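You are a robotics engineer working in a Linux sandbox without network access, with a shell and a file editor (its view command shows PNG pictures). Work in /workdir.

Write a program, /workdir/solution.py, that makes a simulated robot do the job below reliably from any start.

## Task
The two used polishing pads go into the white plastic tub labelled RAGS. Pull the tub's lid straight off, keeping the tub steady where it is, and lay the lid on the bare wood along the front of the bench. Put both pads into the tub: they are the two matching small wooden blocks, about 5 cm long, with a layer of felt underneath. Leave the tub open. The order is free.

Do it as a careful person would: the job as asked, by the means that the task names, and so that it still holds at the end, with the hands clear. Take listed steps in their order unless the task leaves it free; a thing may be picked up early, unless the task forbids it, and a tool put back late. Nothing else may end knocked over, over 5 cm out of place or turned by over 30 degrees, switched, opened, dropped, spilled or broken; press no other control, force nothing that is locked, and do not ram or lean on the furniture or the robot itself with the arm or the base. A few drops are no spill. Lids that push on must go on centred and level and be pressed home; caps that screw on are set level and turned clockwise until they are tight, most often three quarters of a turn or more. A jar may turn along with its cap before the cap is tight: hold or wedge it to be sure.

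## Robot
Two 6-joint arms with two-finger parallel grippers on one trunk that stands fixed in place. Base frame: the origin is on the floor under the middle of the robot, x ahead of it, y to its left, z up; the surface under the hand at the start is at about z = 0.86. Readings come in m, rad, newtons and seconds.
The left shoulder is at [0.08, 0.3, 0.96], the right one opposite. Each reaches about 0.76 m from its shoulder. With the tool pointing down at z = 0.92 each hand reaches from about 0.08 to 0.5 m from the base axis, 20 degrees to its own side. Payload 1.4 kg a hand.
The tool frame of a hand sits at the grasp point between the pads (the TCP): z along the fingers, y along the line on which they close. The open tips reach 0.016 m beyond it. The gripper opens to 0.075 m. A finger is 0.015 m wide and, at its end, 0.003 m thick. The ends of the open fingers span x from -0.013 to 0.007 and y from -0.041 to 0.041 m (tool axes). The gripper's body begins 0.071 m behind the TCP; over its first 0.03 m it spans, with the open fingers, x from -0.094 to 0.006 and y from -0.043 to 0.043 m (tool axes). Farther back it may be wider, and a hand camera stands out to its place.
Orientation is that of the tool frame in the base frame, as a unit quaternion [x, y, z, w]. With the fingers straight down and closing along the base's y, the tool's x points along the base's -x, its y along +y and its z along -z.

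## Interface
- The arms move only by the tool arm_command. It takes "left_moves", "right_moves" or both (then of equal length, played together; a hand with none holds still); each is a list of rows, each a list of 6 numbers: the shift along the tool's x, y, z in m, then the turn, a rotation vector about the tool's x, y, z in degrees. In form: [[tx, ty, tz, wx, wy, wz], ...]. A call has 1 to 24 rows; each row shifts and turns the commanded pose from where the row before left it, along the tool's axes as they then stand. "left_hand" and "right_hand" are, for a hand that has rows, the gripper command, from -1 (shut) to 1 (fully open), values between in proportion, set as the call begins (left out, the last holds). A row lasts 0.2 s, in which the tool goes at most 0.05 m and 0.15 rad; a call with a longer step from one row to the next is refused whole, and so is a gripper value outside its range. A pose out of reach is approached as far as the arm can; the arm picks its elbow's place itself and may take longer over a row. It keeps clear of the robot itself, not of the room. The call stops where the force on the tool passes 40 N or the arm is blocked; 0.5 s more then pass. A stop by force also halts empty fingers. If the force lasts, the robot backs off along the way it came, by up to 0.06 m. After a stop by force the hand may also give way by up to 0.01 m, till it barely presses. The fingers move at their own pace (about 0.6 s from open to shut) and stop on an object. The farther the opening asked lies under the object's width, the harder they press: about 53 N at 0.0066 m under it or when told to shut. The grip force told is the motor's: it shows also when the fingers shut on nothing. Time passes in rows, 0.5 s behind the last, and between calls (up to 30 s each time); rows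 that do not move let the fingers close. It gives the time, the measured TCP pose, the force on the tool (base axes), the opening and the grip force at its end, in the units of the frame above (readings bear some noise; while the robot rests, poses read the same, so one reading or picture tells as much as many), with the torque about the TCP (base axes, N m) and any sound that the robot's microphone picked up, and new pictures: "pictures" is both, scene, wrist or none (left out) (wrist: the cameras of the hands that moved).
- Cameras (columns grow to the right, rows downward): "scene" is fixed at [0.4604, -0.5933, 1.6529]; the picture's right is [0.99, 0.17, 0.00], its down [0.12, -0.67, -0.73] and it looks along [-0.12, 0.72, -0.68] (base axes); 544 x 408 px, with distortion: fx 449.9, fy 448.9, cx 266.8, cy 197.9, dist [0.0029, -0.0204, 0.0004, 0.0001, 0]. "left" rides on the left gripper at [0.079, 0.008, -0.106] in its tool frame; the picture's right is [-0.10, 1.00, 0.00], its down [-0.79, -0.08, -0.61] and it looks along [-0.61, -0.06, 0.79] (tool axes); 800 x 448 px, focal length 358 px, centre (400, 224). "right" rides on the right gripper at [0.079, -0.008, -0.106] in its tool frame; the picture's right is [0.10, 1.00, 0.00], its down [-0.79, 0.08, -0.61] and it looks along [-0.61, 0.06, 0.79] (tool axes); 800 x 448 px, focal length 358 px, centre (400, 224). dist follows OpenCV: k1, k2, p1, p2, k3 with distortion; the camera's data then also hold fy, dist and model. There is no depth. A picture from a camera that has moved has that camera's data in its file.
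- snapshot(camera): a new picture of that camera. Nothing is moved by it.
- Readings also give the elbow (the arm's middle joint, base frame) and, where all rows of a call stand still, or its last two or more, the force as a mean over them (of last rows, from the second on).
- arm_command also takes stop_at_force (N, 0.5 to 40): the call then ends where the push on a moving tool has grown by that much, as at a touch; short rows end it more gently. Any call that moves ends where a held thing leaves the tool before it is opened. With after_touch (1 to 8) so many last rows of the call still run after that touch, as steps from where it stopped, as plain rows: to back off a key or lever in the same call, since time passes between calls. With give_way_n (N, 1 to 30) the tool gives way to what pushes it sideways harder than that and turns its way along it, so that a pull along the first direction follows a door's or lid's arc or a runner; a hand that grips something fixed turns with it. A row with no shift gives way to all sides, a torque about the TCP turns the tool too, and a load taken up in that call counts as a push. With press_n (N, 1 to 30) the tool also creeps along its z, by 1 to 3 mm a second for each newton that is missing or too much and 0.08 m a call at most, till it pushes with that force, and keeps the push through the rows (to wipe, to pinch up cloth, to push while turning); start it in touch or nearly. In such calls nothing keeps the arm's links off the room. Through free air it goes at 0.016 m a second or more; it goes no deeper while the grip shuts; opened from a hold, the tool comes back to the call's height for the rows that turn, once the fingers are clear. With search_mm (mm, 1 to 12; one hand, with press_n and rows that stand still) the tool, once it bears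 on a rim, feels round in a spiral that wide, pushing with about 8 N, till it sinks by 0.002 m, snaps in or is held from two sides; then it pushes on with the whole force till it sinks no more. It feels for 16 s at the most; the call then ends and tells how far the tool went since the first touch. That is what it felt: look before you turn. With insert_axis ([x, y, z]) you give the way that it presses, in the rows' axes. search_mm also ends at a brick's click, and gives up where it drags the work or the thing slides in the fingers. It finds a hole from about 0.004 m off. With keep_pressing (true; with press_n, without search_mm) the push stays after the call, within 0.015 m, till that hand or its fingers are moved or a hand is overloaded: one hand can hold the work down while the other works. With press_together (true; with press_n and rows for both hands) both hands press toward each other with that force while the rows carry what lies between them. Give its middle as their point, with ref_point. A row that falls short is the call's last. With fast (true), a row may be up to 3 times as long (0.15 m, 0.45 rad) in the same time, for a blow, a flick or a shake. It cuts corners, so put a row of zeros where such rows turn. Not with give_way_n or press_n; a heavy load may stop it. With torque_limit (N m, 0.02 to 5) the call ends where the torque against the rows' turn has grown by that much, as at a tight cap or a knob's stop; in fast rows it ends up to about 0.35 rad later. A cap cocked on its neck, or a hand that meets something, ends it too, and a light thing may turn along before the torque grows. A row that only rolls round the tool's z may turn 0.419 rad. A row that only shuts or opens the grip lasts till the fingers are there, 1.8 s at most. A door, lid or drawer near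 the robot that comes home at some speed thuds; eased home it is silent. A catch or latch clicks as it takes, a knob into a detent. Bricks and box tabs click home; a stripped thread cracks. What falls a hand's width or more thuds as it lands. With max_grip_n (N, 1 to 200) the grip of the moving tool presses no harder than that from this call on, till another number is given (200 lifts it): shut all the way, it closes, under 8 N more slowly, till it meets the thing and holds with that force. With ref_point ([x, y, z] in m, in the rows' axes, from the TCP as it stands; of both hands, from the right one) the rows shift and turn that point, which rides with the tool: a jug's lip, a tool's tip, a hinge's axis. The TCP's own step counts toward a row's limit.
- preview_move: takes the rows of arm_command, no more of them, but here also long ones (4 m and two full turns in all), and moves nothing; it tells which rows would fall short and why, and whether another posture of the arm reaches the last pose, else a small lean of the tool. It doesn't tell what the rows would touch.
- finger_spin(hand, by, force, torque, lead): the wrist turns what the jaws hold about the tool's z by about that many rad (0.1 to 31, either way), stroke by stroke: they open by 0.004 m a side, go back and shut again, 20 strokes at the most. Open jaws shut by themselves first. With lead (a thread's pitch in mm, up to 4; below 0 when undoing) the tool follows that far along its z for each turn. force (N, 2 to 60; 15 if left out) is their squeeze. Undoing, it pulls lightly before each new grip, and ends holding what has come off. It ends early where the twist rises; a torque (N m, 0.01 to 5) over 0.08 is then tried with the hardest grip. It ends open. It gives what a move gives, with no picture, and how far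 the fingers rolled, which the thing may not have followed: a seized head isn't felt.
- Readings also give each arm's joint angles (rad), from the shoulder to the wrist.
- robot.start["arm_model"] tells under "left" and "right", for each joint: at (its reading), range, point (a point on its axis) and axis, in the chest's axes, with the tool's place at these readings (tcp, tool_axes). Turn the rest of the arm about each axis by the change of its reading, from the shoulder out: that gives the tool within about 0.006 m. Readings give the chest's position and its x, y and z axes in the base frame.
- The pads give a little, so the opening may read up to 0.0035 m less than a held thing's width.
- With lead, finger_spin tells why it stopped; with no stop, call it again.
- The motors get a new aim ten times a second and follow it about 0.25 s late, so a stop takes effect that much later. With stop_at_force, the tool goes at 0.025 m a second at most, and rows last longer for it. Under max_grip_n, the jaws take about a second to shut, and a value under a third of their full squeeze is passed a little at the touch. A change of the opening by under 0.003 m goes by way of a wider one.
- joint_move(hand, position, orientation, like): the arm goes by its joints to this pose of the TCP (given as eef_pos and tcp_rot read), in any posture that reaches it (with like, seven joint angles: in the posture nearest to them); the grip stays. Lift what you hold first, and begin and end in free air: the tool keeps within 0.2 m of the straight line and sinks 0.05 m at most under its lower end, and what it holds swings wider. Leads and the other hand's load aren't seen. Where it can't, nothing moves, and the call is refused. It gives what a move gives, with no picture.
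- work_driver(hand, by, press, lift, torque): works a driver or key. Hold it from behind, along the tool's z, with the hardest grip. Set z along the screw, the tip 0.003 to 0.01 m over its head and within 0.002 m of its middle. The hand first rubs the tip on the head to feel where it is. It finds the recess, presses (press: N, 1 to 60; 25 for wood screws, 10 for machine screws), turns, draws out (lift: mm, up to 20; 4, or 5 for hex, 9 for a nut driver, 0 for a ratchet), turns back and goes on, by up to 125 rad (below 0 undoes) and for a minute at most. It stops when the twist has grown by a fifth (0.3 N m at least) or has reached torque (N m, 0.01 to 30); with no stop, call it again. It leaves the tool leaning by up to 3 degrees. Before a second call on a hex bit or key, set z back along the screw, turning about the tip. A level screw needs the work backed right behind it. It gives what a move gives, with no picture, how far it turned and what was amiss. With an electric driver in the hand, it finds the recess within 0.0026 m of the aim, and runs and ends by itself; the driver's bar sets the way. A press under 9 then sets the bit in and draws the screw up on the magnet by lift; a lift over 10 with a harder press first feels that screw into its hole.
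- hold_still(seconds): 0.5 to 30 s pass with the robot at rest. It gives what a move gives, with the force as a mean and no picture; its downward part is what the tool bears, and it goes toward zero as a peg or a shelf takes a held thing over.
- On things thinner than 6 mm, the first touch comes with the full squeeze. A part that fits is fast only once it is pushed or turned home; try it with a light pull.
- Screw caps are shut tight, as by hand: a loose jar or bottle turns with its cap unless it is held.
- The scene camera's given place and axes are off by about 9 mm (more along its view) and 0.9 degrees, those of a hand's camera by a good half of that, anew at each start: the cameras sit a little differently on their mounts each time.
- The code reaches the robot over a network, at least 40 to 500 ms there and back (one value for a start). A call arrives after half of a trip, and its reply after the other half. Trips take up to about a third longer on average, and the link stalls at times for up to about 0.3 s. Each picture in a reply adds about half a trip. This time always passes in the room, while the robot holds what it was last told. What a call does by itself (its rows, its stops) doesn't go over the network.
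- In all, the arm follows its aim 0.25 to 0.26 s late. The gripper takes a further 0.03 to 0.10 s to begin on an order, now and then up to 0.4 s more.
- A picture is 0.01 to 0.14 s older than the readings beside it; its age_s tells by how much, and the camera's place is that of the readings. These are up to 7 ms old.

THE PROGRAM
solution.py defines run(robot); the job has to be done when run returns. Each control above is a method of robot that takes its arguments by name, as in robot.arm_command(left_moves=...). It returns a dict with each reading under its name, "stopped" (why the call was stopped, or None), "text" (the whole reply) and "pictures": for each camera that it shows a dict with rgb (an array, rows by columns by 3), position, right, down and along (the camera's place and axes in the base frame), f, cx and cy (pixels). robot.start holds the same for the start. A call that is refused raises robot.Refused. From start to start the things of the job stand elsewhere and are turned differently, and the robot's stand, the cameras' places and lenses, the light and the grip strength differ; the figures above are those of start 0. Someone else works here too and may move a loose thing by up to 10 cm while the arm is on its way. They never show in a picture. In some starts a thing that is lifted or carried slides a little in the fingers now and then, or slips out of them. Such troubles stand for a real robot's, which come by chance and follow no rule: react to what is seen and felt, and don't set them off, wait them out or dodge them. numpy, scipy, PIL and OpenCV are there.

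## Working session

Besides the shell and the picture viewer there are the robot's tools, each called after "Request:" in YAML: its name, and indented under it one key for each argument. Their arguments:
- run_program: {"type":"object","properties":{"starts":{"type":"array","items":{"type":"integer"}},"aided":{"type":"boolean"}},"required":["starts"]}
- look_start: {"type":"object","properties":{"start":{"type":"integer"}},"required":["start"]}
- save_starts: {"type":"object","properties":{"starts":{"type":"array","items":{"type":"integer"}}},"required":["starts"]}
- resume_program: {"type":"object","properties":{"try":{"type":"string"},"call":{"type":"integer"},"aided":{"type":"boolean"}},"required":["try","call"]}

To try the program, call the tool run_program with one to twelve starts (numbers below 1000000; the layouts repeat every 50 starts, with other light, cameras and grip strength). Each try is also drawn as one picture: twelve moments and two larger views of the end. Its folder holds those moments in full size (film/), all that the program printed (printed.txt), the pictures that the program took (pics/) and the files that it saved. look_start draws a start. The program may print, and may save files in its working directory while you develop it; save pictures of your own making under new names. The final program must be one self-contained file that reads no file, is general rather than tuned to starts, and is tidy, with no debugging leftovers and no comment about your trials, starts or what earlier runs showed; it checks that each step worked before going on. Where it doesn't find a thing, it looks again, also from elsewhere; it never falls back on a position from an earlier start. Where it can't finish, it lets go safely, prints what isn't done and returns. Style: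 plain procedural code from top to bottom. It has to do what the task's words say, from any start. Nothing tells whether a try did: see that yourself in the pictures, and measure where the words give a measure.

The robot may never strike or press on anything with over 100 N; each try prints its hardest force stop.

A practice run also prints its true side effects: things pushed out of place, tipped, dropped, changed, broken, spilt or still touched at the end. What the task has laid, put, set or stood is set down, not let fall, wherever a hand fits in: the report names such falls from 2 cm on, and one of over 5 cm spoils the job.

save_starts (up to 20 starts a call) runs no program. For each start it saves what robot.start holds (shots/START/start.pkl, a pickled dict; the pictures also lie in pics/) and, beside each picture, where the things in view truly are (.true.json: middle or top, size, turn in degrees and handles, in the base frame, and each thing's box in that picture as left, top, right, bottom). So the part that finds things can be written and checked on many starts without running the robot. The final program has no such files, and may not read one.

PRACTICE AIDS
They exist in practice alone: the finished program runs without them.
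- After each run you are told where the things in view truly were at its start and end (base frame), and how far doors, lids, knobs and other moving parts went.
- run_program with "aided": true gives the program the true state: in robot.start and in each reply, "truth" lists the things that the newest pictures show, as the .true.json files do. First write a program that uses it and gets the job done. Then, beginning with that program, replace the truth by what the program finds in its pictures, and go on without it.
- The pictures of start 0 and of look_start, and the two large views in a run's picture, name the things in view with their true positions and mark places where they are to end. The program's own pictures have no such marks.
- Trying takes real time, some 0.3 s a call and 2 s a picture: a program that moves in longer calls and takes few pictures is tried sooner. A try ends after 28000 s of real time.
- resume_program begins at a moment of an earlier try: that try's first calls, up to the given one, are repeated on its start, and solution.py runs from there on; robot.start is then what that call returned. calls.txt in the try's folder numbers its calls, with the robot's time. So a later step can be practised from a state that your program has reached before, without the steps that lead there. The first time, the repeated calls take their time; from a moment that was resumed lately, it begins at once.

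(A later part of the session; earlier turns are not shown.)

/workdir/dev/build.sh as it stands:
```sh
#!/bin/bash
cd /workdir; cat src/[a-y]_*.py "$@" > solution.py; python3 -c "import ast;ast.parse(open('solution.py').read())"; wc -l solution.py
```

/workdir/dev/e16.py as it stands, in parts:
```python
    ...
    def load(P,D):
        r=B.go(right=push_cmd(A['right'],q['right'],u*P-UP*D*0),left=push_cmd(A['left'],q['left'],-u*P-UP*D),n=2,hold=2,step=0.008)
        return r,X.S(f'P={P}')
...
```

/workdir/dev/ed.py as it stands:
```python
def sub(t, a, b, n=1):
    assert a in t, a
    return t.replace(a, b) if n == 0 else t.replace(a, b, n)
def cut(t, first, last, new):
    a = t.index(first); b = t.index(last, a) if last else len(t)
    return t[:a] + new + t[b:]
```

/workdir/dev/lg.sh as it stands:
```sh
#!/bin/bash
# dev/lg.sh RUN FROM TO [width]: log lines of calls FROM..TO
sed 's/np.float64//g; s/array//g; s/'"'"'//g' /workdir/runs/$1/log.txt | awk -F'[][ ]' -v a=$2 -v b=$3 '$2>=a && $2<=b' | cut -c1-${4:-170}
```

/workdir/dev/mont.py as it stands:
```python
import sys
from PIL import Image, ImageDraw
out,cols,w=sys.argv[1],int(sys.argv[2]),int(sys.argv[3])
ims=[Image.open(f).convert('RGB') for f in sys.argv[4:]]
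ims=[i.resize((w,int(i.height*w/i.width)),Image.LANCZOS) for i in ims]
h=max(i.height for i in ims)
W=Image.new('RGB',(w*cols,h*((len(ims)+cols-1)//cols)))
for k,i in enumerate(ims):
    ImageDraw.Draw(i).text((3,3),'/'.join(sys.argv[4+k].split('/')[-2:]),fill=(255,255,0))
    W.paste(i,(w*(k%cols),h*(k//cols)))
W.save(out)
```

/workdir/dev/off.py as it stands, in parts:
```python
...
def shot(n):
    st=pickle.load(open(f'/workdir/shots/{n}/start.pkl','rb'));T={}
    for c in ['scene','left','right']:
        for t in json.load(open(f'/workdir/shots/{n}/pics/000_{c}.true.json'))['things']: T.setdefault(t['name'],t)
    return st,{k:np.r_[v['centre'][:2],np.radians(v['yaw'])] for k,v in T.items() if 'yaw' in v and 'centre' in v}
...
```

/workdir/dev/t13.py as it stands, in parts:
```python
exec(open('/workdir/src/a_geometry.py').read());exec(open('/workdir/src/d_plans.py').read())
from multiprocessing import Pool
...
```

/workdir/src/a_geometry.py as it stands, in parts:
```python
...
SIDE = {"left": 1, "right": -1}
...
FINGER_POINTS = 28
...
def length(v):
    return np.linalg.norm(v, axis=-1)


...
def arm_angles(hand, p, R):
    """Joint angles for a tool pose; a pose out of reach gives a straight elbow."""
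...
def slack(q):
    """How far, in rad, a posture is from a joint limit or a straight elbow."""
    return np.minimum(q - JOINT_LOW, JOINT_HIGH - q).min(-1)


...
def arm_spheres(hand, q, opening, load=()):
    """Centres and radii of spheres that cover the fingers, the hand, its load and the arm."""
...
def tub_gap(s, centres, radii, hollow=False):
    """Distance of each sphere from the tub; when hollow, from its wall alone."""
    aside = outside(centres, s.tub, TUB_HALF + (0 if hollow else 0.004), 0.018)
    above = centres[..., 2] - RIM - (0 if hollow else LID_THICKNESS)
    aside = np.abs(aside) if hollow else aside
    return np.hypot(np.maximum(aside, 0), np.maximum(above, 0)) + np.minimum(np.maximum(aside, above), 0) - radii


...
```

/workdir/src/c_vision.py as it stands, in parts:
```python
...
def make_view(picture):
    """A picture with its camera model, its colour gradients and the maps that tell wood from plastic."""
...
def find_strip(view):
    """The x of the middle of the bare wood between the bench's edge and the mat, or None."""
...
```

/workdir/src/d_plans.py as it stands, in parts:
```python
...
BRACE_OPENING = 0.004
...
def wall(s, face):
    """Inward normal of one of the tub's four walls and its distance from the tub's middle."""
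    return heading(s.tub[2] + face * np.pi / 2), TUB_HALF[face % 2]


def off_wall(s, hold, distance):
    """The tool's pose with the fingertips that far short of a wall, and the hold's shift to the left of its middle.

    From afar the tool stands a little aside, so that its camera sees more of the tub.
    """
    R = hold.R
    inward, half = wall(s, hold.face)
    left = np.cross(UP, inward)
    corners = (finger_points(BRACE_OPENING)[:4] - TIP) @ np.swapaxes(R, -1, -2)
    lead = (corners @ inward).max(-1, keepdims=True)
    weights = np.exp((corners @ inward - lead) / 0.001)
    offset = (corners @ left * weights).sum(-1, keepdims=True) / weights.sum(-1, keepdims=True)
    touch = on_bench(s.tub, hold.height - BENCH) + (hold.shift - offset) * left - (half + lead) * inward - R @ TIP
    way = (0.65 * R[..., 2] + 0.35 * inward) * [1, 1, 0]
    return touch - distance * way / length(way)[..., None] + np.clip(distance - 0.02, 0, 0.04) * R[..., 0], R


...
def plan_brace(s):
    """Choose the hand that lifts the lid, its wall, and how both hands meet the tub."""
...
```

```bash
cd /workdir && dev/lg.sh 055_start26 0 85 200
```

```text
[1 t=0]   v01 search shut_tub_edges [0.64, 0.45, 0.39] [0.484 0.114 2.062]
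[2 t=2] look_for_tub
[5 t=8]   v02 search shut_tub_edges [0.64, 0.42, 0.38] [0.485 0.113 2.061]
[5 t=8] look_over_bench
[7 t=12]   v03 sight right shut_tub_edges score 0.52 h 0.225 at [0.502 0.132 2.033] vs truth [-5.  5.] -2deg dz 7.3 tilt 3.5 (1.7s)
[7 t=12]   v03 pads 1: 0.38[ -6. -14.   4.] 0.32[ -8. -15.   5.] 0.28[-5. -5. 85.] 0.17FALSE[0.37 0.1  1.62]
[9 t=17]   v04 sight right shut_tub_edges score 0.50 h 0.228 at [0.509 0.128 2.041] vs truth [2. 1.] -1deg dz 14.0 tilt 2.2 (1.5s)
[9 t=17]   v04 pads 2: 0.43[ -4. -11.  -3.] 0.40[-12. -16.   2.] 0.20[ -2. -10.   1.] 0.20[ -4.  -8. -71.]
[9 t=17]   plan 2.05 right {right: (28, skew, 0, pitch, -0.06, roll, -1, shift, -0.014, half, 0.047), left: (-152, skew, 65, pitch, 0.3, roll, -1, shift, 0.014, half, 0.047)}
[9 t=17] brace_tub
[13 t=30]   v05 sight left shut_tub_edges score 0.54 h 0.122 at [0.517 0.13  2.05 ] vs truth [10.  4.] 0deg dz -15.2 tilt 8.0 (2.7s)
[14 t=30]   v06 sight right shut_tub_edges score 0.51 h 0.115 at [0.503 0.129 2.037] vs truth [-4.  3.] -0deg dz -12.0 tilt 2.5 (2.5s)
[16 t=40]   settle 2 {right: ([-0.,  0., -3.]), left: ([-2., -1., -0.])}
[17 t=40]   v07 sight left shut_tub_edges score 0.49 h 0.134 at [0.53  0.125 2.049] vs truth [14.  9.] 8deg dz -15.3 tilt 8.5 (0.7s)
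[18 t=40]   v08 sight right shut_tub_edges score 0.49 h 0.136 at [0.511 0.116 1.901] vs truth [-5. -0.] -0deg dz -11.9 tilt 2.8 (0.6s)
[19 t=40]   after brace_tub ite tub:[0.516, 0.116, 0.935]y-71t0 tub lid:[0.516, 0.116, 1.014]y-71t0 oil pad:[0.569, -0.152, 0.874]y164t0 wax pad:[0.433, -0.142, 0.874]y-105t0 w [0.0044, 0.0034]
[19 t=40] loosen_lid
[22 t=47]   settle 3 {right: ([1., 1., 2.]), left: ([ 1., -1.,  3.])}
[24 t=49]   settle 2 {right: ([-1.,  0.,  0.]), left: ([ 0., -0.,  3.])}
[25 t=51]   press {left: ([-8.6, -8.8, -4.9]), right: ([1.3, 3. , 0.6])} {left: ([ 2.,  0., -0.]), right: ([-0., -2., -0.])}
[26 t=53]   press {left: ([-2.7, -2.7, -1.2]), right: ([0.5, 1. , 0.3])} {left: ([-5., -2., -2.]), right: ([ 0.,  1., -0.])}
[26 t=53]   SETBACK in loosen_lid the fingers are sliding on the tubs walls
[27 t=53]   after loosen_lid ite tub:[0.517, 0.113, 0.935]y-73t0 tub lid:[0.517, 0.113, 1.014]y-73t0 oil pad:[0.569, -0.152, 0.874]y164t0 wax pad:[0.433, -0.142, 0.874]y-105t0 w [0.0044, 0.0034]
[27 t=53] look_for_tub
[34 t=69]   v09 search shut_tub_edges [0.63, 0.62, 0.34] [0.517 0.122 1.997]
[34 t=69] look_over_bench
[36 t=73]   v10 sight right shut_tub_edges score 0.50 h 0.212 at [0.516 0.128 1.995] vs truth [2. 8.] -1deg dz -19.8 tilt 0.4 (1.4s)
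[36 t=73]   v10 pads 1: 0.39[-4. -0.  4.] 0.33[ 1.  3. -4.] 0.20FALSE[0.58 0.04 1.42] 0.19FALSE[0.35 0.15 1.62]
[38 t=78]   v11 sight right shut_tub_edges score 0.52 h 0.223 at [0.509 0.116 1.99 ] vs truth [-5. -4.] -1deg dz -12.4 tilt 2.1 (1.3s)
[38 t=78]   v11 pads 2: 0.44[ 3.  2. -2.] 0.36[-2.  0.  4.] 0.28[15. 11. 87.] 0.20FALSE[ 0.65 -0.58  2.23]
[38 t=78]   plan 2.86 right {right: (114, skew, -25, pitch, -0.06, roll, -1, shift, 0.0, half, 0.064), left: (-66, skew, 12, pitch, -0.0, roll, -1, shift, -0.0, half, 0.064)}
[38 t=78] brace_tub
[42 t=92]   v12 sight left shut_tub_edges score 0.60 h 0.149 at [0.512 0.12  1.976] vs truth [-2.  0.] -2deg dz 1.6 tilt 7.6 (2.4s)
[43 t=92]   v13 sight right shut_tub_edges score 0.56 h 0.141 at [0.511 0.12  2.007] vs truth [-3.  0.] 0deg dz -12.4 tilt 2.6 (2.3s)
[45 t=100]   settle 2 {right: ([ 1., -1., -1.]), left: ([ 1., -0., -0.])}
[46 t=100]   v14 sight left shut_tub_edges score 0.62 h 0.128 at [0.514 0.121 1.951] vs truth [0. 1.] -3deg dz 0.1 tilt 7.9 (0.6s)
[47 t=100]   v15 sight right shut_tub_edges score 0.51 h 0.138 at [0.505 0.13  1.963] vs truth [-9. 10.] -3deg dz -11.9 tilt 3.6 (0.5s)
[48 t=100]   after brace_tub ite tub:[0.514, 0.12, 0.935]y-65t0 tub lid:[0.514, 0.12, 1.014]y-65t0 oil pad:[0.569, -0.152, 0.874]y164t0 wax pad:[0.433, -0.142, 0.874]y-105t0 w [0.0044, 0.0034]
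[48 t=100] loosen_lid
[51 t=108]   settle 3 {right: ([-0.,  0., -1.]), left: ([ 0., -0., -1.])}
[53 t=110]   settle 2 {right: ([ 6., -5., -1.]), left: ([1., 2., 1.])}
[54 t=112]   press {left: ([-0. , -0.1, -0.2]), right: ([-0.4,  0.3,  0.2])} {left: ([0., 5., 2.]), right: ([ 2., -3.,  0.])}
[55 t=114]   press {left: ([-0.1, -0.4, -0.4]), right: ([-1.7,  1.4,  0.6])} {left: ([-2.,  6.,  2.]), right: ([ 4., -6., -1.])}
[56 t=116]   grip right 0.011 -> 0.0112 0.1 true tcp [0.547 0.043 0.999]
[57 t=116]    ! None pop
[57 t=116]   grip right 0.015 -> 0.0151 0.1 true tcp [0.547 0.043 1.   ]
[58 t=118]   grip right 0.022 -> 0.0221 0.1 true tcp [0.546 0.043 1.002]
[59 t=120]   press {left: ([-0.2,  0.2, -0.2]), right: ([-0.2, -0.7,  4.2])} {left: ([0., 2., 0.]), right: ([ 0., -2., -0.])}
[60 t=122]   press {left: ([ 0.1,  0.9, -0.1]), right: ([ 1.1, -1.7,  3.5])} {left: ([ 0.,  1., -0.]), right: ([-2.,  0., -0.])}
[61 t=122]   after loosen_lid ite tub:[0.52, 0.12, 0.935]y-63t0 tub lid:[0.52, 0.12, 1.017]y-63t3 oil pad:[0.569, -0.152, 0.874]y164t0 wax pad:[0.433, -0.142, 0.874]y-105t0 w [0.0044, 0.0221]
[62 t=123]   grip right 0.004 -> 0.0044 0.1 true tcp [0.546 0.046 1.   ]
[63 t=124] pinch_lid
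[65 t=127]   settle 1 {right: ([-0., -0.,  0.])}
[67 t=129]   settle 2 {right: ([ 2., -1.,  0.])}
[68 t=132]   grip right 0 -> 0.0065 14.3 true tcp [0.545 0.047 1.015]
[69 t=132]   after pinch_lid ite tub:[0.521, 0.121, 0.935]y-62t0 tub lid:[0.521, 0.121, 1.015]y-61t0 oil pad:[0.569, -0.152, 0.874]y164t0 wax pad:[0.433, -0.142, 0.874]y-105t0 w [0.0044, 0.0065]
[69 t=132] draw_lid
[71 t=136]   settle 2 {right: ([-3.,  2.,  2.])}
[72 t=138]   settle 1 {right: ([-2.,  1.,  1.])}
[73 t=139]   grip right 0.026 -> 0.0263 0.4 true tcp [0.552 0.029 1.024]
[74 t=139]   after draw_lid ite tub:[0.521, 0.121, 0.935]y-62t0 tub lid:[0.525, 0.105, 1.014]y-60t1 oil pad:[0.569, -0.152, 0.874]y164t0 wax pad:[0.433, -0.142, 0.874]y-105t0 w [0.0044, 0.0263]
[74 t=139] pinch_lid
[76 t=142]   settle 1 {right: ([-1.,  0.,  0.])}
[78 t=144]   settle 2 {right: ([-1.,  1.,  2.])}
[79 t=146]   grip right 0 -> 0.006 58.1 true tcp [0.542 0.043 1.015]
[80 t=146]   after pinch_lid ite tub:[0.521, 0.121, 0.935]y-62t0 tub lid:[0.525, 0.105, 1.015]y-60t1 oil pad:[0.569, -0.152, 0.874]y164t0 wax pad:[0.433, -0.142, 0.874]y-105t0 w [0.0044, 0.006]
[80 t=146] lift_lid
[81 t=149]   settle 1 {right: ([-0., -0., -4.])}
[82 t=149]   v16 sight right open_tub_edges score 0.56 h 0.190 at [0.514 0.126 2.031] vs truth [-7.  5.] -2deg dz -13.4 tilt 3.0 (0.6s)
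[83 t=152]   settle 1 {left: ([ 0., -2., -0.])}
[84 t=152]   after lift_lid ite tub:[0.521, 0.121, 0.935]y-62t0 tub lid:[0.524, 0.106, 1.05]y-60t1 oil pad:[0.569, -0.152, 0.874]y164t0 wax pad:[0.433, -0.142, 0.874]y-105t0 w [0.0044, 0.006]
[84 t=152] lay_lid
[85 t=158]   lay at [ 0.505 -0.3    0.2  ] strip 0.505
```

View /workdir/runs/055_start26/film.png

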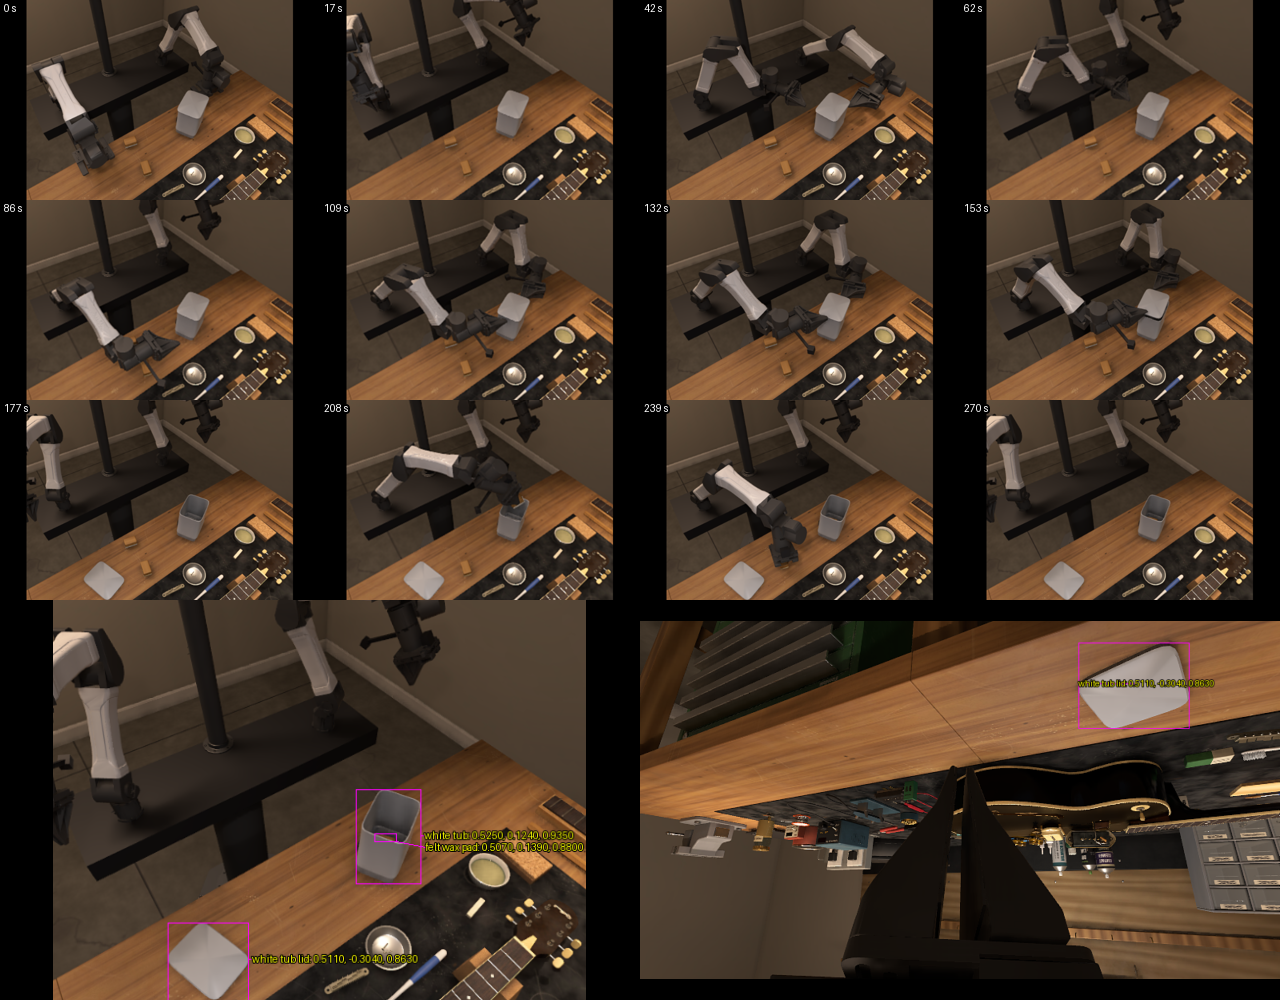

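```bash
cd /workdir && python3 dev/mont.py m.png 2 640 runs/055_start26/v05.png runs/055_start26/v06.png runs/055_start26/v07.png runs/055_start26/v08.png; awk '$1>=10 && $1<=26 && $3=="left"' runs/055_start26/moves.txt | cut -c1-260; sed -n 10,20p runs/055_start26/calls.txt | cut -c1-200
```

```text
11 brace_tub left 0 2 0.63593 -0.50855 1.95221 1.08151 0.07891 0.1108 0.63562 -0.50714 1.95078 1.08147 0.07947 0.10914 0.63593 -0.50855 1.95221 1.08151 0.07891 0.1108 0.63562 -0.50714 1.95078 1.08147 0.07947 0.10914
12 brace_tub left 13 2 0.63593 -0.50855 1.95221 1.08151 0.07891 0.1108 0.63562 -0.50714 1.95078 1.08147 0.07947 0.10914 0.17482 0.92942 0.88268 1.32636 1.27079 -0.00329 0.17817 0.91847 0.88557 1.33518 1.26078 0.00542
15 brace_tub left 8 1 0.17482 0.92942 0.88268 1.32636 1.27079 -0.00329 0.17817 0.91847 0.88557 1.33518 1.26078 0.00542 0.14644 1.0363 0.70371 1.28317 1.33674 -0.26165 0.15032 1.01655 0.73014 1.26103 1.32856 -0.26605
16 brace_tub left 1 1 0.14644 1.0363 0.70371 1.28317 1.33674 -0.26165 0.15032 1.01655 0.73014 1.26103 1.32856 -0.26605 0.14656 1.04249 0.68377 1.32314 1.32391 -0.24055 0.14932 1.02117 0.71321 1.29899 1.32614 -0.24884
20 loosen_lid left 8 1 0.14656 1.04249 0.68377 1.32314 1.32391 -0.24055 0.14932 1.02117 0.71321 1.29899 1.32614 -0.24884 0.04836 1.13331 0.54711 0.98833 1.30283 -0.63411 0.05059 1.12222 0.54968 1.00835 1.30759 -0.62281
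21 loosen_lid left 2 1 0.04836 1.13331 0.54711 0.98833 1.30283 -0.63411 0.05059 1.12222 0.54968 1.00835 1.30759 -0.62281 0.05802 1.09282 0.58697 0.95316 1.30087 -0.64569 0.05584 1.0894 0.62846 0.93432 1.30658 -0.64462
22 loosen_lid left 2 1 0.05802 1.09282 0.58697 0.95316 1.30087 -0.64569 0.05584 1.0894 0.62846 0.93432 1.30658 -0.64462 0.04642 1.14476 0.52205 1.00102 1.29993 -0.62746 0.05021 1.13972 0.50667 1.01158 1.30446 -0.62649
23 loosen_lid left 3 1 0.04642 1.14476 0.52205 1.00102 1.29993 -0.62746 0.05021 1.13972 0.50667 1.01158 1.30446 -0.62649 0.03251 1.02666 0.72639 0.84085 1.2922 -0.69584 0.03589 1.04911 0.7334 0.85643 1.2968 -0.68287
24 loosen_lid left 1 1 0.03251 1.02666 0.72639 0.84085 1.2922 -0.69584 0.03589 1.04911 0.7334 0.85643 1.2968 -0.68287 0.03292 1.05948 0.67801 0.85382 1.2933 -0.69983 0.0354 1.05707 0.67515 0.87046 1.29567 -0.68353
25 loosen_lid left 5 1 0.03292 1.05948 0.67801 0.85382 1.2933 -0.69983 0.0354 1.05707 0.67515 0.87046 1.29567 -0.68353 0.01577 1.06109 0.68213 0.90831 1.31747 -0.67817 0.0191 1.05566 0.70137 0.8943 1.30878 -0.6753
26 loosen_lid left 5 1 0.01577 1.06109 0.68213 0.90831 1.31747 -0.67817 0.0191 1.05566 0.70137 0.8943 1.30878 -0.6753 0.0354 1.05707 0.67515 0.87046 1.29567 -0.68353 0.03055 1.0387 0.7177 0.84246 1.29868 -0.68796
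10 25.4 s arm_command
11 26.2 s arm_command
12 29.9 s arm_command
13 30.1 s snapshot
14 33.2 s snapshot
15 38.4 s arm_command
16 39.5 s arm_command
17 39.7 s snapshot
18 40.8 s snapshot
19 41.8 s snapshot
20 44.4 s arm_command
```

View /workdir/m.png

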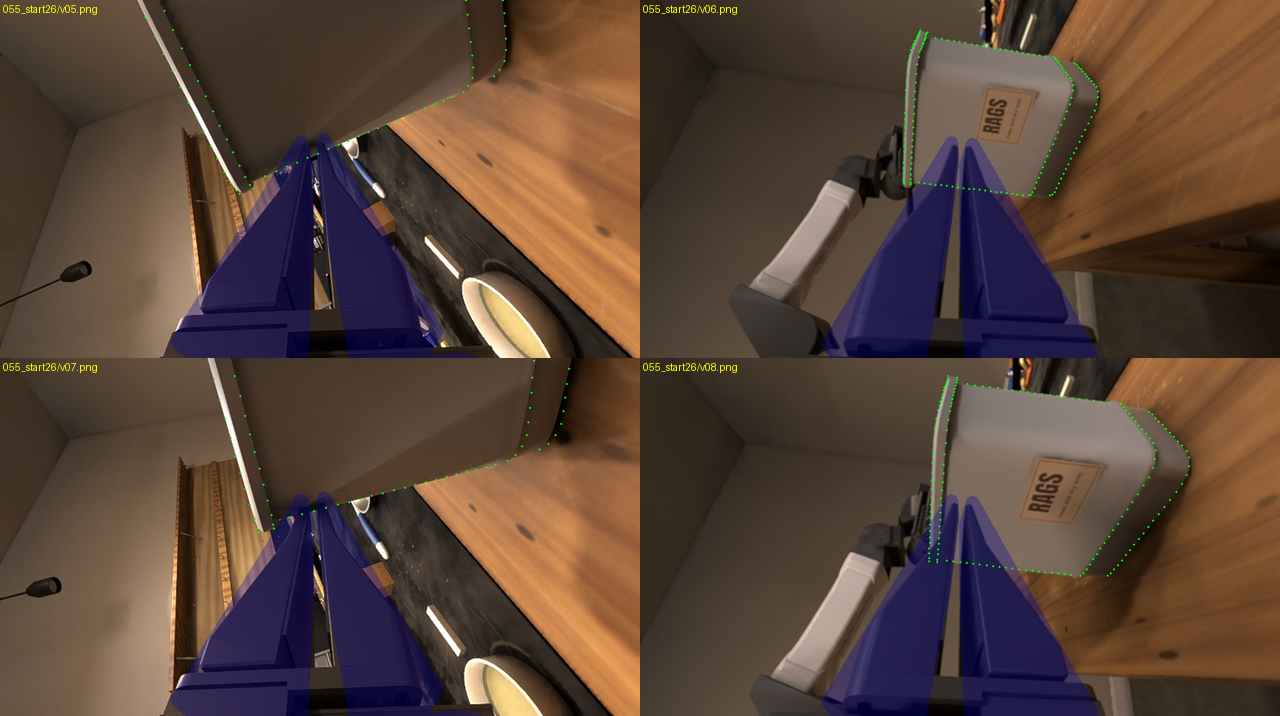

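```bash
cd /workdir && cat dev/off.py | head -60; ls shots/26; python3 - <<'E'
import json
print(json.load(open('shots/26/pics/000_scene.true.json')) if 0 else '')
E
ls shots/26/pics; sed -n 1,30p dev/t51.py
```

```text
import glob,pickle,json,time,os,sys
for f in sorted(glob.glob('/workdir/src/[a-y]_*.py')): exec(compile(open(f).read(),f,'exec'))
from PIL import Image
np.set_printoptions(precision=3,suppress=True,linewidth=170)
def shot(n):
    st=pickle.load(open(f'/workdir/shots/{n}/start.pkl','rb'));T={}
    for c in ['scene','left','right']:
        for t in json.load(open(f'/workdir/shots/{n}/pics/000_{c}.true.json'))['things']: T.setdefault(t['name'],t)
    return st,{k:np.r_[v['centre'][:2],np.radians(v['yaw'])] for k,v in T.items() if 'yaw' in v and 'centre' in v}
def overlay(pic,view,fits,edges,k=1):
    im=pic['rgb'].copy();m=view.hidden>0;im[m]=(im[m]*0.7+[0,0,50]).astype(np.uint8);im=cv2.resize(im,None,fx=k,fy=k,interpolation=cv2.INTER_CUBIC)
    for i,cam in enumerate(fits):
        if not isinstance(cam,tuple): cam=camera_at(view,cam)
        for u in project(view,edges(cam[0])[0],cam): cv2.circle(im,tuple(int(round((v+0.5)*k-0.5)) for v in np.clip(u,-999,9999)),1 if k>1 or im.shape[1]>600 else 0,[(0,255,0),(0,255,255),(255,0,255)][min(i,2)],-1)
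    return im
def grid(ims,cols,out='/workdir/m.png'):
    ims=list(ims);h=max(i.shape[0] for i in ims);w=max(i.shape[1] for i in ims)
    W=np.zeros((h*((len(ims)+cols-1)//cols),w*cols,3),np.uint8)
    for k,i in enumerate(ims): W[h*(k//cols):h*(k//cols)+i.shape[0],w*(k%cols):w*(k%cols)+i.shape[1]]=i
    Image.fromarray(W).save(out)
def diff(a,b): return np.r_[(a[:2]-b[:2])*1000,np.degrees(wrap(a[2]-b[2],np.pi))].round(0)
def load_view(path):
    d=pickle.load(open(path,'rb'));s=SimpleNamespace(**d['s'])
    s.robot=SimpleNamespace(snapshot=lambda camera:{'pictures':{camera:d['pic']}})
    T={k:np.r_[v['centre'][:2],np.radians(v['yaw'])] for k,v in d['truth'].items() if 'yaw' in v and 'centre' in v}
    return s,take_view(s,d['camera'],d['target']),d,T
pics
start.pkl

000_left.json
000_left.png
000_left.true.json
000_right.json
000_right.png
000_right.true.json
000_scene.json
000_scene.png
000_scene.true.json
import pickle,numpy as np
np.set_printoptions(precision=2,suppress=True,linewidth=170)
res=pickle.load(open('/tmp/t50.pkl','rb'))
for f,hand,o in res:
    g=o[o[:,3].argmax()]
    def pick(idx): b=o[idx][o[idx][:,3].argmax()]; return b[3],np.linalg.norm(b[8:11]-g[8:11])*1000
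    order=np.argsort(-o[:,2]); a=pick(order[:12]); b=pick(np.where(o[:,1]==0)[0]); c=pick(np.where(o[:,1]<2)[0])
    far=o[np.linalg.norm(o[:,8:11]-g[8:11],axis=1)>0.015]; rival=far[far[:,3].argmax()]
    if a[1]>4 or b[1]>4 or g[3]-rival[3]<0.06 or g[3]<0.45: print(f[5:-4],hand,f"gold {g[3]:.2f}",g[4:6].round(),f"dz {g[11]*1000:.0f} | top12 {a[0]:.2f} {a[1]:.0f} | each {b[0]:.2f} {b[1]:.0f} | two {c[0]:.2f} {c[1]:.0f} | rival {rival[3]:.2f}",rival[4:6].round())
```

```bash
cd /workdir && cat > dev/t52.py <<'E'
exec(open('/workdir/dev/off.py').read())
def fake(T,strip):
    s=SimpleNamespace(tub=T['white tub'].copy(),strip=strip,spent=[],pads=[T[k] for k in('felt oil pad','felt wax pad') if k in T])
    s.error={h:(np.zeros(3),np.eye(3)) for h in SIDE}
    return s
def describe(s,hand,hold):
    inward=wall(s,hold.face)[0];R=hold.R
    sk=np.degrees(np.arcsin(np.cross(inward,R[:,2]/length(R[:2,2]))[2]))
    g=[];sl=[]
    for d in (0,0.02,0.04,0.06,0.09):
        q=arm_angles(hand,*off_wall(s,hold,d));c,r=arm_spheres(hand,q,BRACE_OPENING)
        g.append(tub_gap(s,c,r)[FINGER_POINTS:].min());sl.append(slack(q))
    return f"{hand[0]} sk {sk:4.0f} r {R[2,1]:2.0f} p {-R[2,2]:.1f} gap {(np.array(g)*1000).round().astype(int)} slack {min(sl):.2f}"
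if __name__=='__main__':
  for n in range(30):
    st,T=shot(n);v=make_view(st['pictures']['scene']);strip=find_strip(v)
    strip=min((0.455,0.505,0.605),key=lambda x:abs(x-strip))
    s=fake(T,strip);P=plan_brace(s)
    print(n,s.tub[:2],f"{P.cost:.2f}",' | '.join(describe(s,h,o) for h,o in P.holds.items()))
E
python3 dev/t52.py
```

```text
0 [0.524 0.17 ] 0.14 r sk    0 r  1 p -0.1 gap [ 80 100 120 140 170] slack 0.21 | l sk   36 r -1 p 0.1 gap [ 71  90 102 117 147] slack 0.18
1 [0.504 0.07 ] 1.92 l sk    5 r -1 p -0.1 gap [ 81 101 119 137 167] slack 0.04 | r sk  -30 r  1 p 0.1 gap [ 62  82 102 111 140] slack 0.19
2 [0.565 0.066] 0.51 r sk  -10 r -1 p -0.1 gap [ 74  94 115 134 164] slack 0.14 | l sk   24 r  1 p -0.0 gap [ 67  87 107 126 156] slack 0.26
3 [0.549 0.024] 0.54 l sk    5 r -1 p -0.1 gap [ 81 101 119 137 167] slack 0.11 | r sk  -30 r  1 p 0.1 gap [ 74  93 106 121 151] slack 0.20
4 [0.532 0.184] 2.91 r sk  -25 r -1 p -0.1 gap [ 70  89 109 128 158] slack 0.19 | l sk   18 r -1 p -0.0 gap [ 81 101 116 134 164] slack 0.20
5 [0.474 0.119] 0.23 r sk   -5 r  1 p -0.1 gap [ 81 101 119 137 167] slack 0.17 | l sk   36 r -1 p -0.0 gap [ 72  92 104 120 150] slack 0.20
6 [ 0.546 -0.062] 0.09 l sk    0 r  1 p -0.1 gap [ 80 100 120 140 170] slack 0.24 | r sk  -36 r  1 p -0.0 gap [ 72  90 100 113 143] slack 0.26
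7 [0.546 0.117] 0.15 r sk   -5 r -1 p -0.1 gap [ 77  97 118 137 167] slack 0.18 | l sk   30 r -1 p -0.0 gap [ 76  95 108 124 154] slack 0.21
8 [0.539 0.138] 1.65 r sk    0 r -1 p -0.1 gap [ 80 100 120 140 170] slack 0.17 | l sk   72 r -1 p 0.3 gap [ 48  66  76  90 118] slack 0.28
9 [0.539 0.089] 0.54 r sk    0 r  1 p -0.1 gap [ 80 100 120 140 170] slack 0.16 | l sk   48 r -1 p 0.3 gap [ 62  79  90 104 133] slack 0.27
10 [0.527 0.224] 0.24 r sk   -5 r -1 p -0.1 gap [ 77  97 118 137 167] slack 0.17 | l sk   36 r -1 p -0.0 gap [ 72  92 104 120 150] slack 0.23
11 [0.479 0.171] 0.18 r sk    0 r  1 p -0.1 gap [ 80 100 120 140 170] slack 0.33 | l sk   36 r -1 p 0.2 gap [ 69  87  96 108 138] slack 0.19
12 [0.546 0.145] 0.46 r sk    0 r  1 p -0.1 gap [ 80 100 120 140 170] slack 0.27 | l sk   48 r -1 p 0.3 gap [ 59  76  84  95 124] slack 0.23
13 [0.54  0.072] 0.91 l sk   10 r -1 p -0.1 gap [ 81 101 117 134 164] slack 0.10 | r sk  -24 r  1 p -0.0 gap [ 77  96 110 122 151] slack 0.22
14 [0.609 0.063] 0.09 r sk    0 r  1 p -0.1 gap [ 80 100 120 140 170] slack 0.26 | l sk   36 r -1 p -0.0 gap [ 72  90 100 113 143] slack 0.26
15 [ 0.452 -0.003] 3.49 r sk    0 r  1 p -0.1 gap [ 80 100 120 140 170] slack -0.01 | l sk   36 r -1 p 0.2 gap [ 53  73  93 101 130] slack 0.18
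16 [0.485 0.048] 0.51 r sk    0 r  1 p -0.1 gap [ 80 100 120 140 170] slack 0.13 | l sk   30 r -1 p 0.2 gap [ 68  88 100 110 140] slack 0.18
17 [0.461 0.195] 0.35 r sk    0 r  1 p -0.1 gap [ 80 100 120 140 170] slack 0.27 | l sk   42 r -1 p 0.3 gap [ 64  81  89 100 130] slack 0.27
18 [0.497 0.088] 0.86 r sk    5 r  1 p -0.1 gap [ 77  97 118 137 167] slack 0.11 | l sk   42 r -1 p 0.3 gap [ 65  83  94 108 137] slack 0.20
19 [ 0.528 -0.015] 0.24 l sk    0 r -1 p -0.1 gap [ 80 100 120 140 170] slack 0.17 | r sk  -36 r  1 p -0.0 gap [ 64  83  97 108 138] slack 0.25
20 [0.542 0.087] 0.25 r sk    0 r  1 p -0.1 gap [ 80 100 120 140 170] slack 0.24 | l sk   42 r -1 p 0.2 gap [ 66  85  96 111 141] slack 0.22
21 [ 0.487 -0.035] 1.97 l sk   -5 r -1 p -0.1 gap [ 77  97 118 137 167] slack 0.05 | r sk  -48 r  1 p 0.3 gap [ 50  67  80  89 118] slack 0.28
22 [0.529 0.268] 0.63 r sk   -0 r  1 p -0.1 gap [ 80 100 120 140 170] slack 0.44 | l sk   54 r -1 p 0.3 gap [ 54  71  79  90 119] slack 0.27
23 [0.491 0.05 ] 1.09 r sk    0 r  1 p -0.1 gap [ 80 100 120 140 170] slack 0.07 | l sk   42 r -1 p 0.2 gap [ 66  85  96 111 141] slack 0.20
24 [0.525 0.17 ] 1.61 r sk    0 r -1 p -0.1 gap [ 80 100 120 140 170] slack 0.20 | l sk   72 r -1 p 0.3 gap [ 48  66  76  90 118] slack 0.27
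25 [0.484 0.003] 2.13 l sk   15 r -1 p -0.1 gap [ 81 100 115 131 161] slack 0.05 | r sk  -30 r  1 p -0.0 gap [ 76  95 107 122 152] slack 0.27
26 [0.507 0.127] 2.58 r sk  -25 r -1 p -0.1 gap [ 65  84 105 124 154] slack 0.12 | l sk   12 r -1 p -0.0 gap [ 83 102 118 135 165] slack 0.19
27 [0.564 0.064] 0.09 r sk    0 r  1 p -0.1 gap [ 80 100 120 140 170] slack 0.24 | l sk   36 r -1 p -0.0 gap [ 72  92 104 120 150] slack 0.21
28 [0.526 0.101] 0.49 r sk  -10 r -1 p -0.1 gap [ 72  92 111 132 162] slack 0.15 | l sk   18 r  1 p -0.0 gap [ 66  86 105 127 157] slack 0.19
29 [0.513 0.145] 0.17 r sk   -5 r  1 p -0.1 gap [ 81 101 119 137 167] slack 0.24 | l sk   36 r -1 p -0.0 gap [ 72  92 104 120 150] slack 0.22
```

```bash
cd /workdir && ls runs/055_start26/film runs/055_start26/pics | head -60; python3 - <<'E'
from PIL import Image
import glob
fs=sorted(glob.glob('/workdir/runs/055_start26/pics/*scene.png'));print(fs)
ims=[Image.open(f).crop((250,20,520,300)).resize((540,560),Image.LANCZOS) for f in fs[1:5]]
W=Image.new('RGB',(1080,1120))
for i,m in enumerate(ims): W.paste(m,(540*(i%2),560*(i//2)))
W.save('/workdir/m.png')
E
```

```text
runs/055_start26/film:
00_0s.png
01_17s.png
02_42s.png
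03_62s.png
04_86s.png
05_109s.png
06_132s.png
07_153s.png
08_177s.png
09_208s.png
10_239s.png
11_270s.png

runs/055_start26/pics:
000_left.json
000_left.png
000_right.json
000_right.png
000_scene.json
000_scene.png
001_scene.json
001_scene.png
006_scene.json
006_scene.png
008_right.json
008_right.png
011_right.json
011_right.png
016_left.json
016_left.png
017_right.json
017_right.png
022_left.json
022_left.png
023_right.json
023_right.png
024_scene.json
024_scene.png
034_scene.json
034_scene.png
043_scene.json
043_scene.png
045_right.json
045_right.png
048_right.json
048_right.png
054_left.json
054_left.png
055_right.json
055_right.png
059_left.json
059_left.png
060_right.json
060_right.png
061_scene.json
061_scene.png
076_scene.json
076_scene.png
085_scene.json
['/workdir/runs/055_start26/pics/000_scene.png', '/workdir/runs/055_start26/pics/001_scene.png', '/workdir/runs/055_start26/pics/006_scene.png', '/workdir/runs/055_start26/pics/024_scene.png', '/workdir/runs/055_start26/pics/034_scene.png', '/workdir/runs/055_start26/pics/043_scene.png', '/workdir/runs/055_start26/pics/061_scene.png', '/workdir/runs/055_start26/pics/076_scene.png', '/workdir/runs/055_start26/pics/085_scene.png', '/workdir/runs/055_start26/pics/091_scene.png', '/workdir/runs/055_start26/pics/097_scene.png', '/workdir/runs/055_start26/pics/101_scene.png', '/workdir/runs/055_start26/pics/111_scene.png', '/workdir/runs/055_start26/pics/113_scene.png', '/workdir/runs/055_start26/pics/126_scene.png', '/workdir/runs/055_start26/pics/136_scene.png', '/workdir/runs/055_start26/pics/138_scene.png', '/workdir/runs/055_start26/pics/150_scene.png', '/workdir/runs/055_start26/pics/159_scene.png', '/workdir/runs/055_start26/pics/161_scene.png']
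```

View /workdir/m.png

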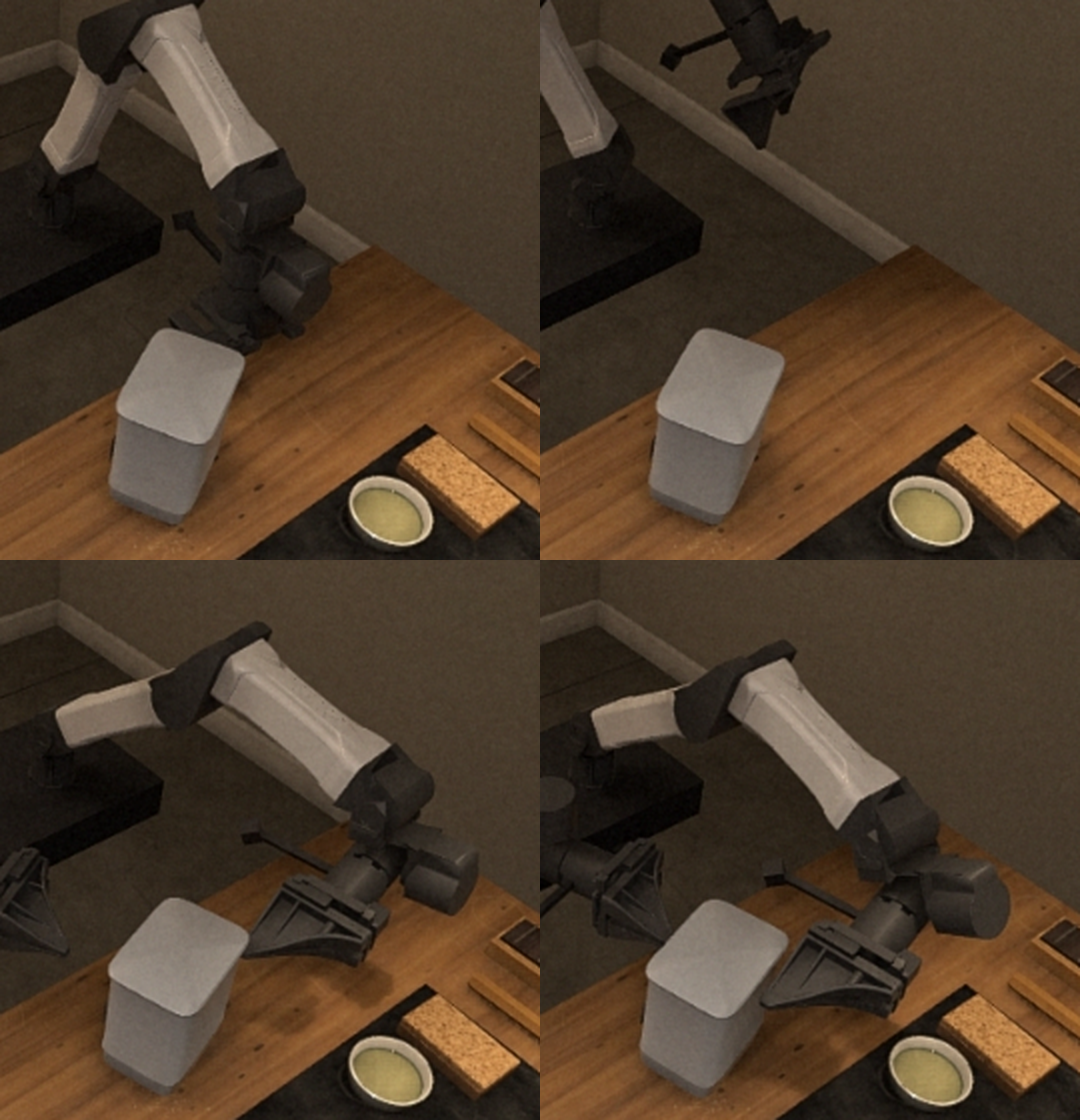

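```bash
cd /workdir && python3 - <<'E'
exec(open('dev/ed.py').read())
f='src/d_plans.py';t=open(f).read()
t=sub(t,"return touch - distance * way / length(way)[..., None] + np.clip","return touch - distance * way / (way @ inward)[..., None] + np.clip")
open(f,'w').write(t)
f='dev/t52.py';t=open(f).read()
t=sub(t,"[FINGER_POINTS:].min()",".min()")
open(f,'w').write(t)
E
python3 dev/t52.py
```

```text
0 [0.524 0.17 ] 0.15 r sk    0 r  1 p -0.1 gap [-4 16 36 56 86] slack 0.21 | l sk   30 r -1 p 0.2 gap [-4 16 26 41 72] slack 0.18
1 [0.504 0.07 ] 1.93 l sk    5 r -1 p -0.1 gap [-4 16 34 53 83] slack 0.04 | r sk  -30 r  1 p 0.1 gap [-4 16 26 36 66] slack 0.18
2 [0.565 0.066] 0.51 r sk  -10 r -1 p -0.1 gap [-4 16 39 63 93] slack 0.14 | l sk   24 r  1 p -0.0 gap [ -4  16  44  72 102] slack 0.25
3 [0.549 0.024] 0.55 l sk    5 r -1 p -0.1 gap [-4 16 34 54 84] slack 0.11 | r sk  -30 r  1 p 0.1 gap [-4 16 26 41 72] slack 0.19
4 [0.532 0.184] 2.99 r sk  -25 r -1 p -0.1 gap [ -4  16  44  73 103] slack 0.18 | l sk   18 r -1 p -0.0 gap [-4 16 30 50 80] slack 0.20
5 [0.474 0.119] 0.23 r sk   -5 r  1 p -0.1 gap [-4 16 34 54 84] slack 0.17 | l sk   36 r -1 p -0.0 gap [-4 16 24 39 71] slack 0.20
6 [ 0.546 -0.062] 0.09 l sk    0 r  1 p -0.1 gap [-4 16 36 56 86] slack 0.24 | r sk  -36 r  1 p -0.0 gap [-4 16 24 33 65] slack 0.24
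7 [0.546 0.117] 0.16 r sk   -5 r -1 p -0.1 gap [-4 16 38 59 89] slack 0.18 | l sk   30 r -1 p -0.0 gap [-4 16 26 41 73] slack 0.20
8 [0.539 0.138] 2.10 l sk    5 r -1 p -0.1 gap [-4 16 34 53 83] slack 0.03 | r sk  -48 r  1 p -0.0 gap [-4 16 21 26 58] slack 0.36
9 [0.539 0.089] 0.54 r sk    0 r  1 p -0.1 gap [-4 16 36 56 86] slack 0.16 | l sk   48 r -1 p 0.3 gap [-4 16 21 35 70] slack 0.27
10 [0.527 0.224] 0.24 r sk   -5 r -1 p -0.1 gap [-4 16 38 59 89] slack 0.17 | l sk   36 r -1 p -0.0 gap [-4 16 24 39 71] slack 0.21
11 [0.479 0.171] 0.20 r sk    0 r  1 p -0.1 gap [-4 16 36 56 86] slack 0.33 | l sk   36 r -1 p 0.2 gap [-4 16 24 33 65] slack 0.18
12 [0.546 0.145] 0.63 r sk    0 r  1 p -0.1 gap [-4 16 36 56 86] slack 0.27 | l sk   54 r -1 p 0.3 gap [-4 16 20 26 62] slack 0.27
13 [0.54  0.072] 0.93 l sk   10 r -1 p -0.1 gap [-4 16 33 49 79] slack 0.10 | r sk  -24 r  1 p -0.0 gap [-4 16 28 40 70] slack 0.22
14 [0.609 0.063] 0.09 r sk    0 r  1 p -0.1 gap [-4 16 36 56 86] slack 0.26 | l sk   36 r -1 p -0.0 gap [-4 16 24 33 65] slack 0.24
15 [ 0.452 -0.003] 3.50 r sk    0 r  1 p -0.1 gap [-4 16 36 56 86] slack -0.01 | l sk   36 r -1 p 0.2 gap [-4 16 24 32 62] slack 0.17
16 [0.485 0.048] 0.52 r sk    0 r  1 p -0.1 gap [-4 16 36 56 86] slack 0.13 | l sk   30 r -1 p 0.2 gap [-4 16 26 36 66] slack 0.18
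17 [0.461 0.195] 0.35 r sk    0 r  1 p -0.1 gap [-4 16 36 56 86] slack 0.27 | l sk   42 r -1 p 0.3 gap [-4 16 23 30 63] slack 0.27
18 [0.497 0.088] 0.98 r sk    5 r  1 p -0.1 gap [-4 16 38 59 89] slack 0.11 | l sk   48 r -1 p 0.3 gap [-4 16 21 35 70] slack 0.27
19 [ 0.528 -0.015] 0.24 l sk    0 r -1 p -0.1 gap [-4 16 36 56 86] slack 0.17 | r sk  -36 r  1 p -0.0 gap [-4 16 24 32 63] slack 0.23
20 [0.542 0.087] 0.25 r sk    0 r  1 p -0.1 gap [-4 16 36 56 86] slack 0.24 | l sk   42 r -1 p 0.2 gap [-4 16 23 37 70] slack 0.21
21 [ 0.487 -0.035] 1.97 l sk   -5 r -1 p -0.1 gap [-4 16 38 59 89] slack 0.05 | r sk  -48 r  1 p 0.3 gap [-4 16 21 26 58] slack 0.27
22 [0.529 0.268] 0.63 r sk   -0 r  1 p -0.1 gap [-4 16 36 56 86] slack 0.44 | l sk   54 r -1 p 0.3 gap [-4 16 20 26 62] slack 0.27
23 [0.491 0.05 ] 1.10 r sk    0 r  1 p -0.1 gap [-4 16 36 56 86] slack 0.08 | l sk   42 r -1 p 0.2 gap [-4 16 23 34 68] slack 0.19
24 [0.525 0.17 ] 2.79 r sk    0 r -1 p -0.1 gap [-4 16 36 56 86] slack 0.20 | l sk   78 r -1 p 0.2 gap [-4 16 23 45 94] slack 0.17
25 [0.484 0.003] 2.18 l sk   15 r -1 p -0.1 gap [-4 16 31 47 77] slack 0.04 | r sk  -30 r  1 p -0.0 gap [-4 16 26 39 71] slack 0.26
26 [0.507 0.127] 2.64 r sk  -25 r -1 p -0.1 gap [ -4  16  44  73 103] slack 0.12 | l sk   12 r -1 p -0.0 gap [-4 16 32 49 80] slack 0.19
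27 [0.564 0.064] 0.10 r sk    0 r  1 p -0.1 gap [-4 16 36 56 86] slack 0.24 | l sk   36 r -1 p -0.0 gap [-4 16 24 39 71] slack 0.19
28 [0.526 0.101] 0.50 r sk  -10 r -1 p -0.1 gap [-4 16 39 63 93] slack 0.15 | l sk   18 r  1 p -0.0 gap [-4 16 42 68 98] slack 0.19
29 [0.513 0.145] 0.17 r sk   -5 r  1 p -0.1 gap [-4 16 34 54 84] slack 0.24 | l sk   36 r -1 p -0.0 gap [-4 16 24 39 71] slack 0.19
```

```bash
cd /workdir && dev/build.sh dev/z_log.py
```

```text
1630 solution.py
```

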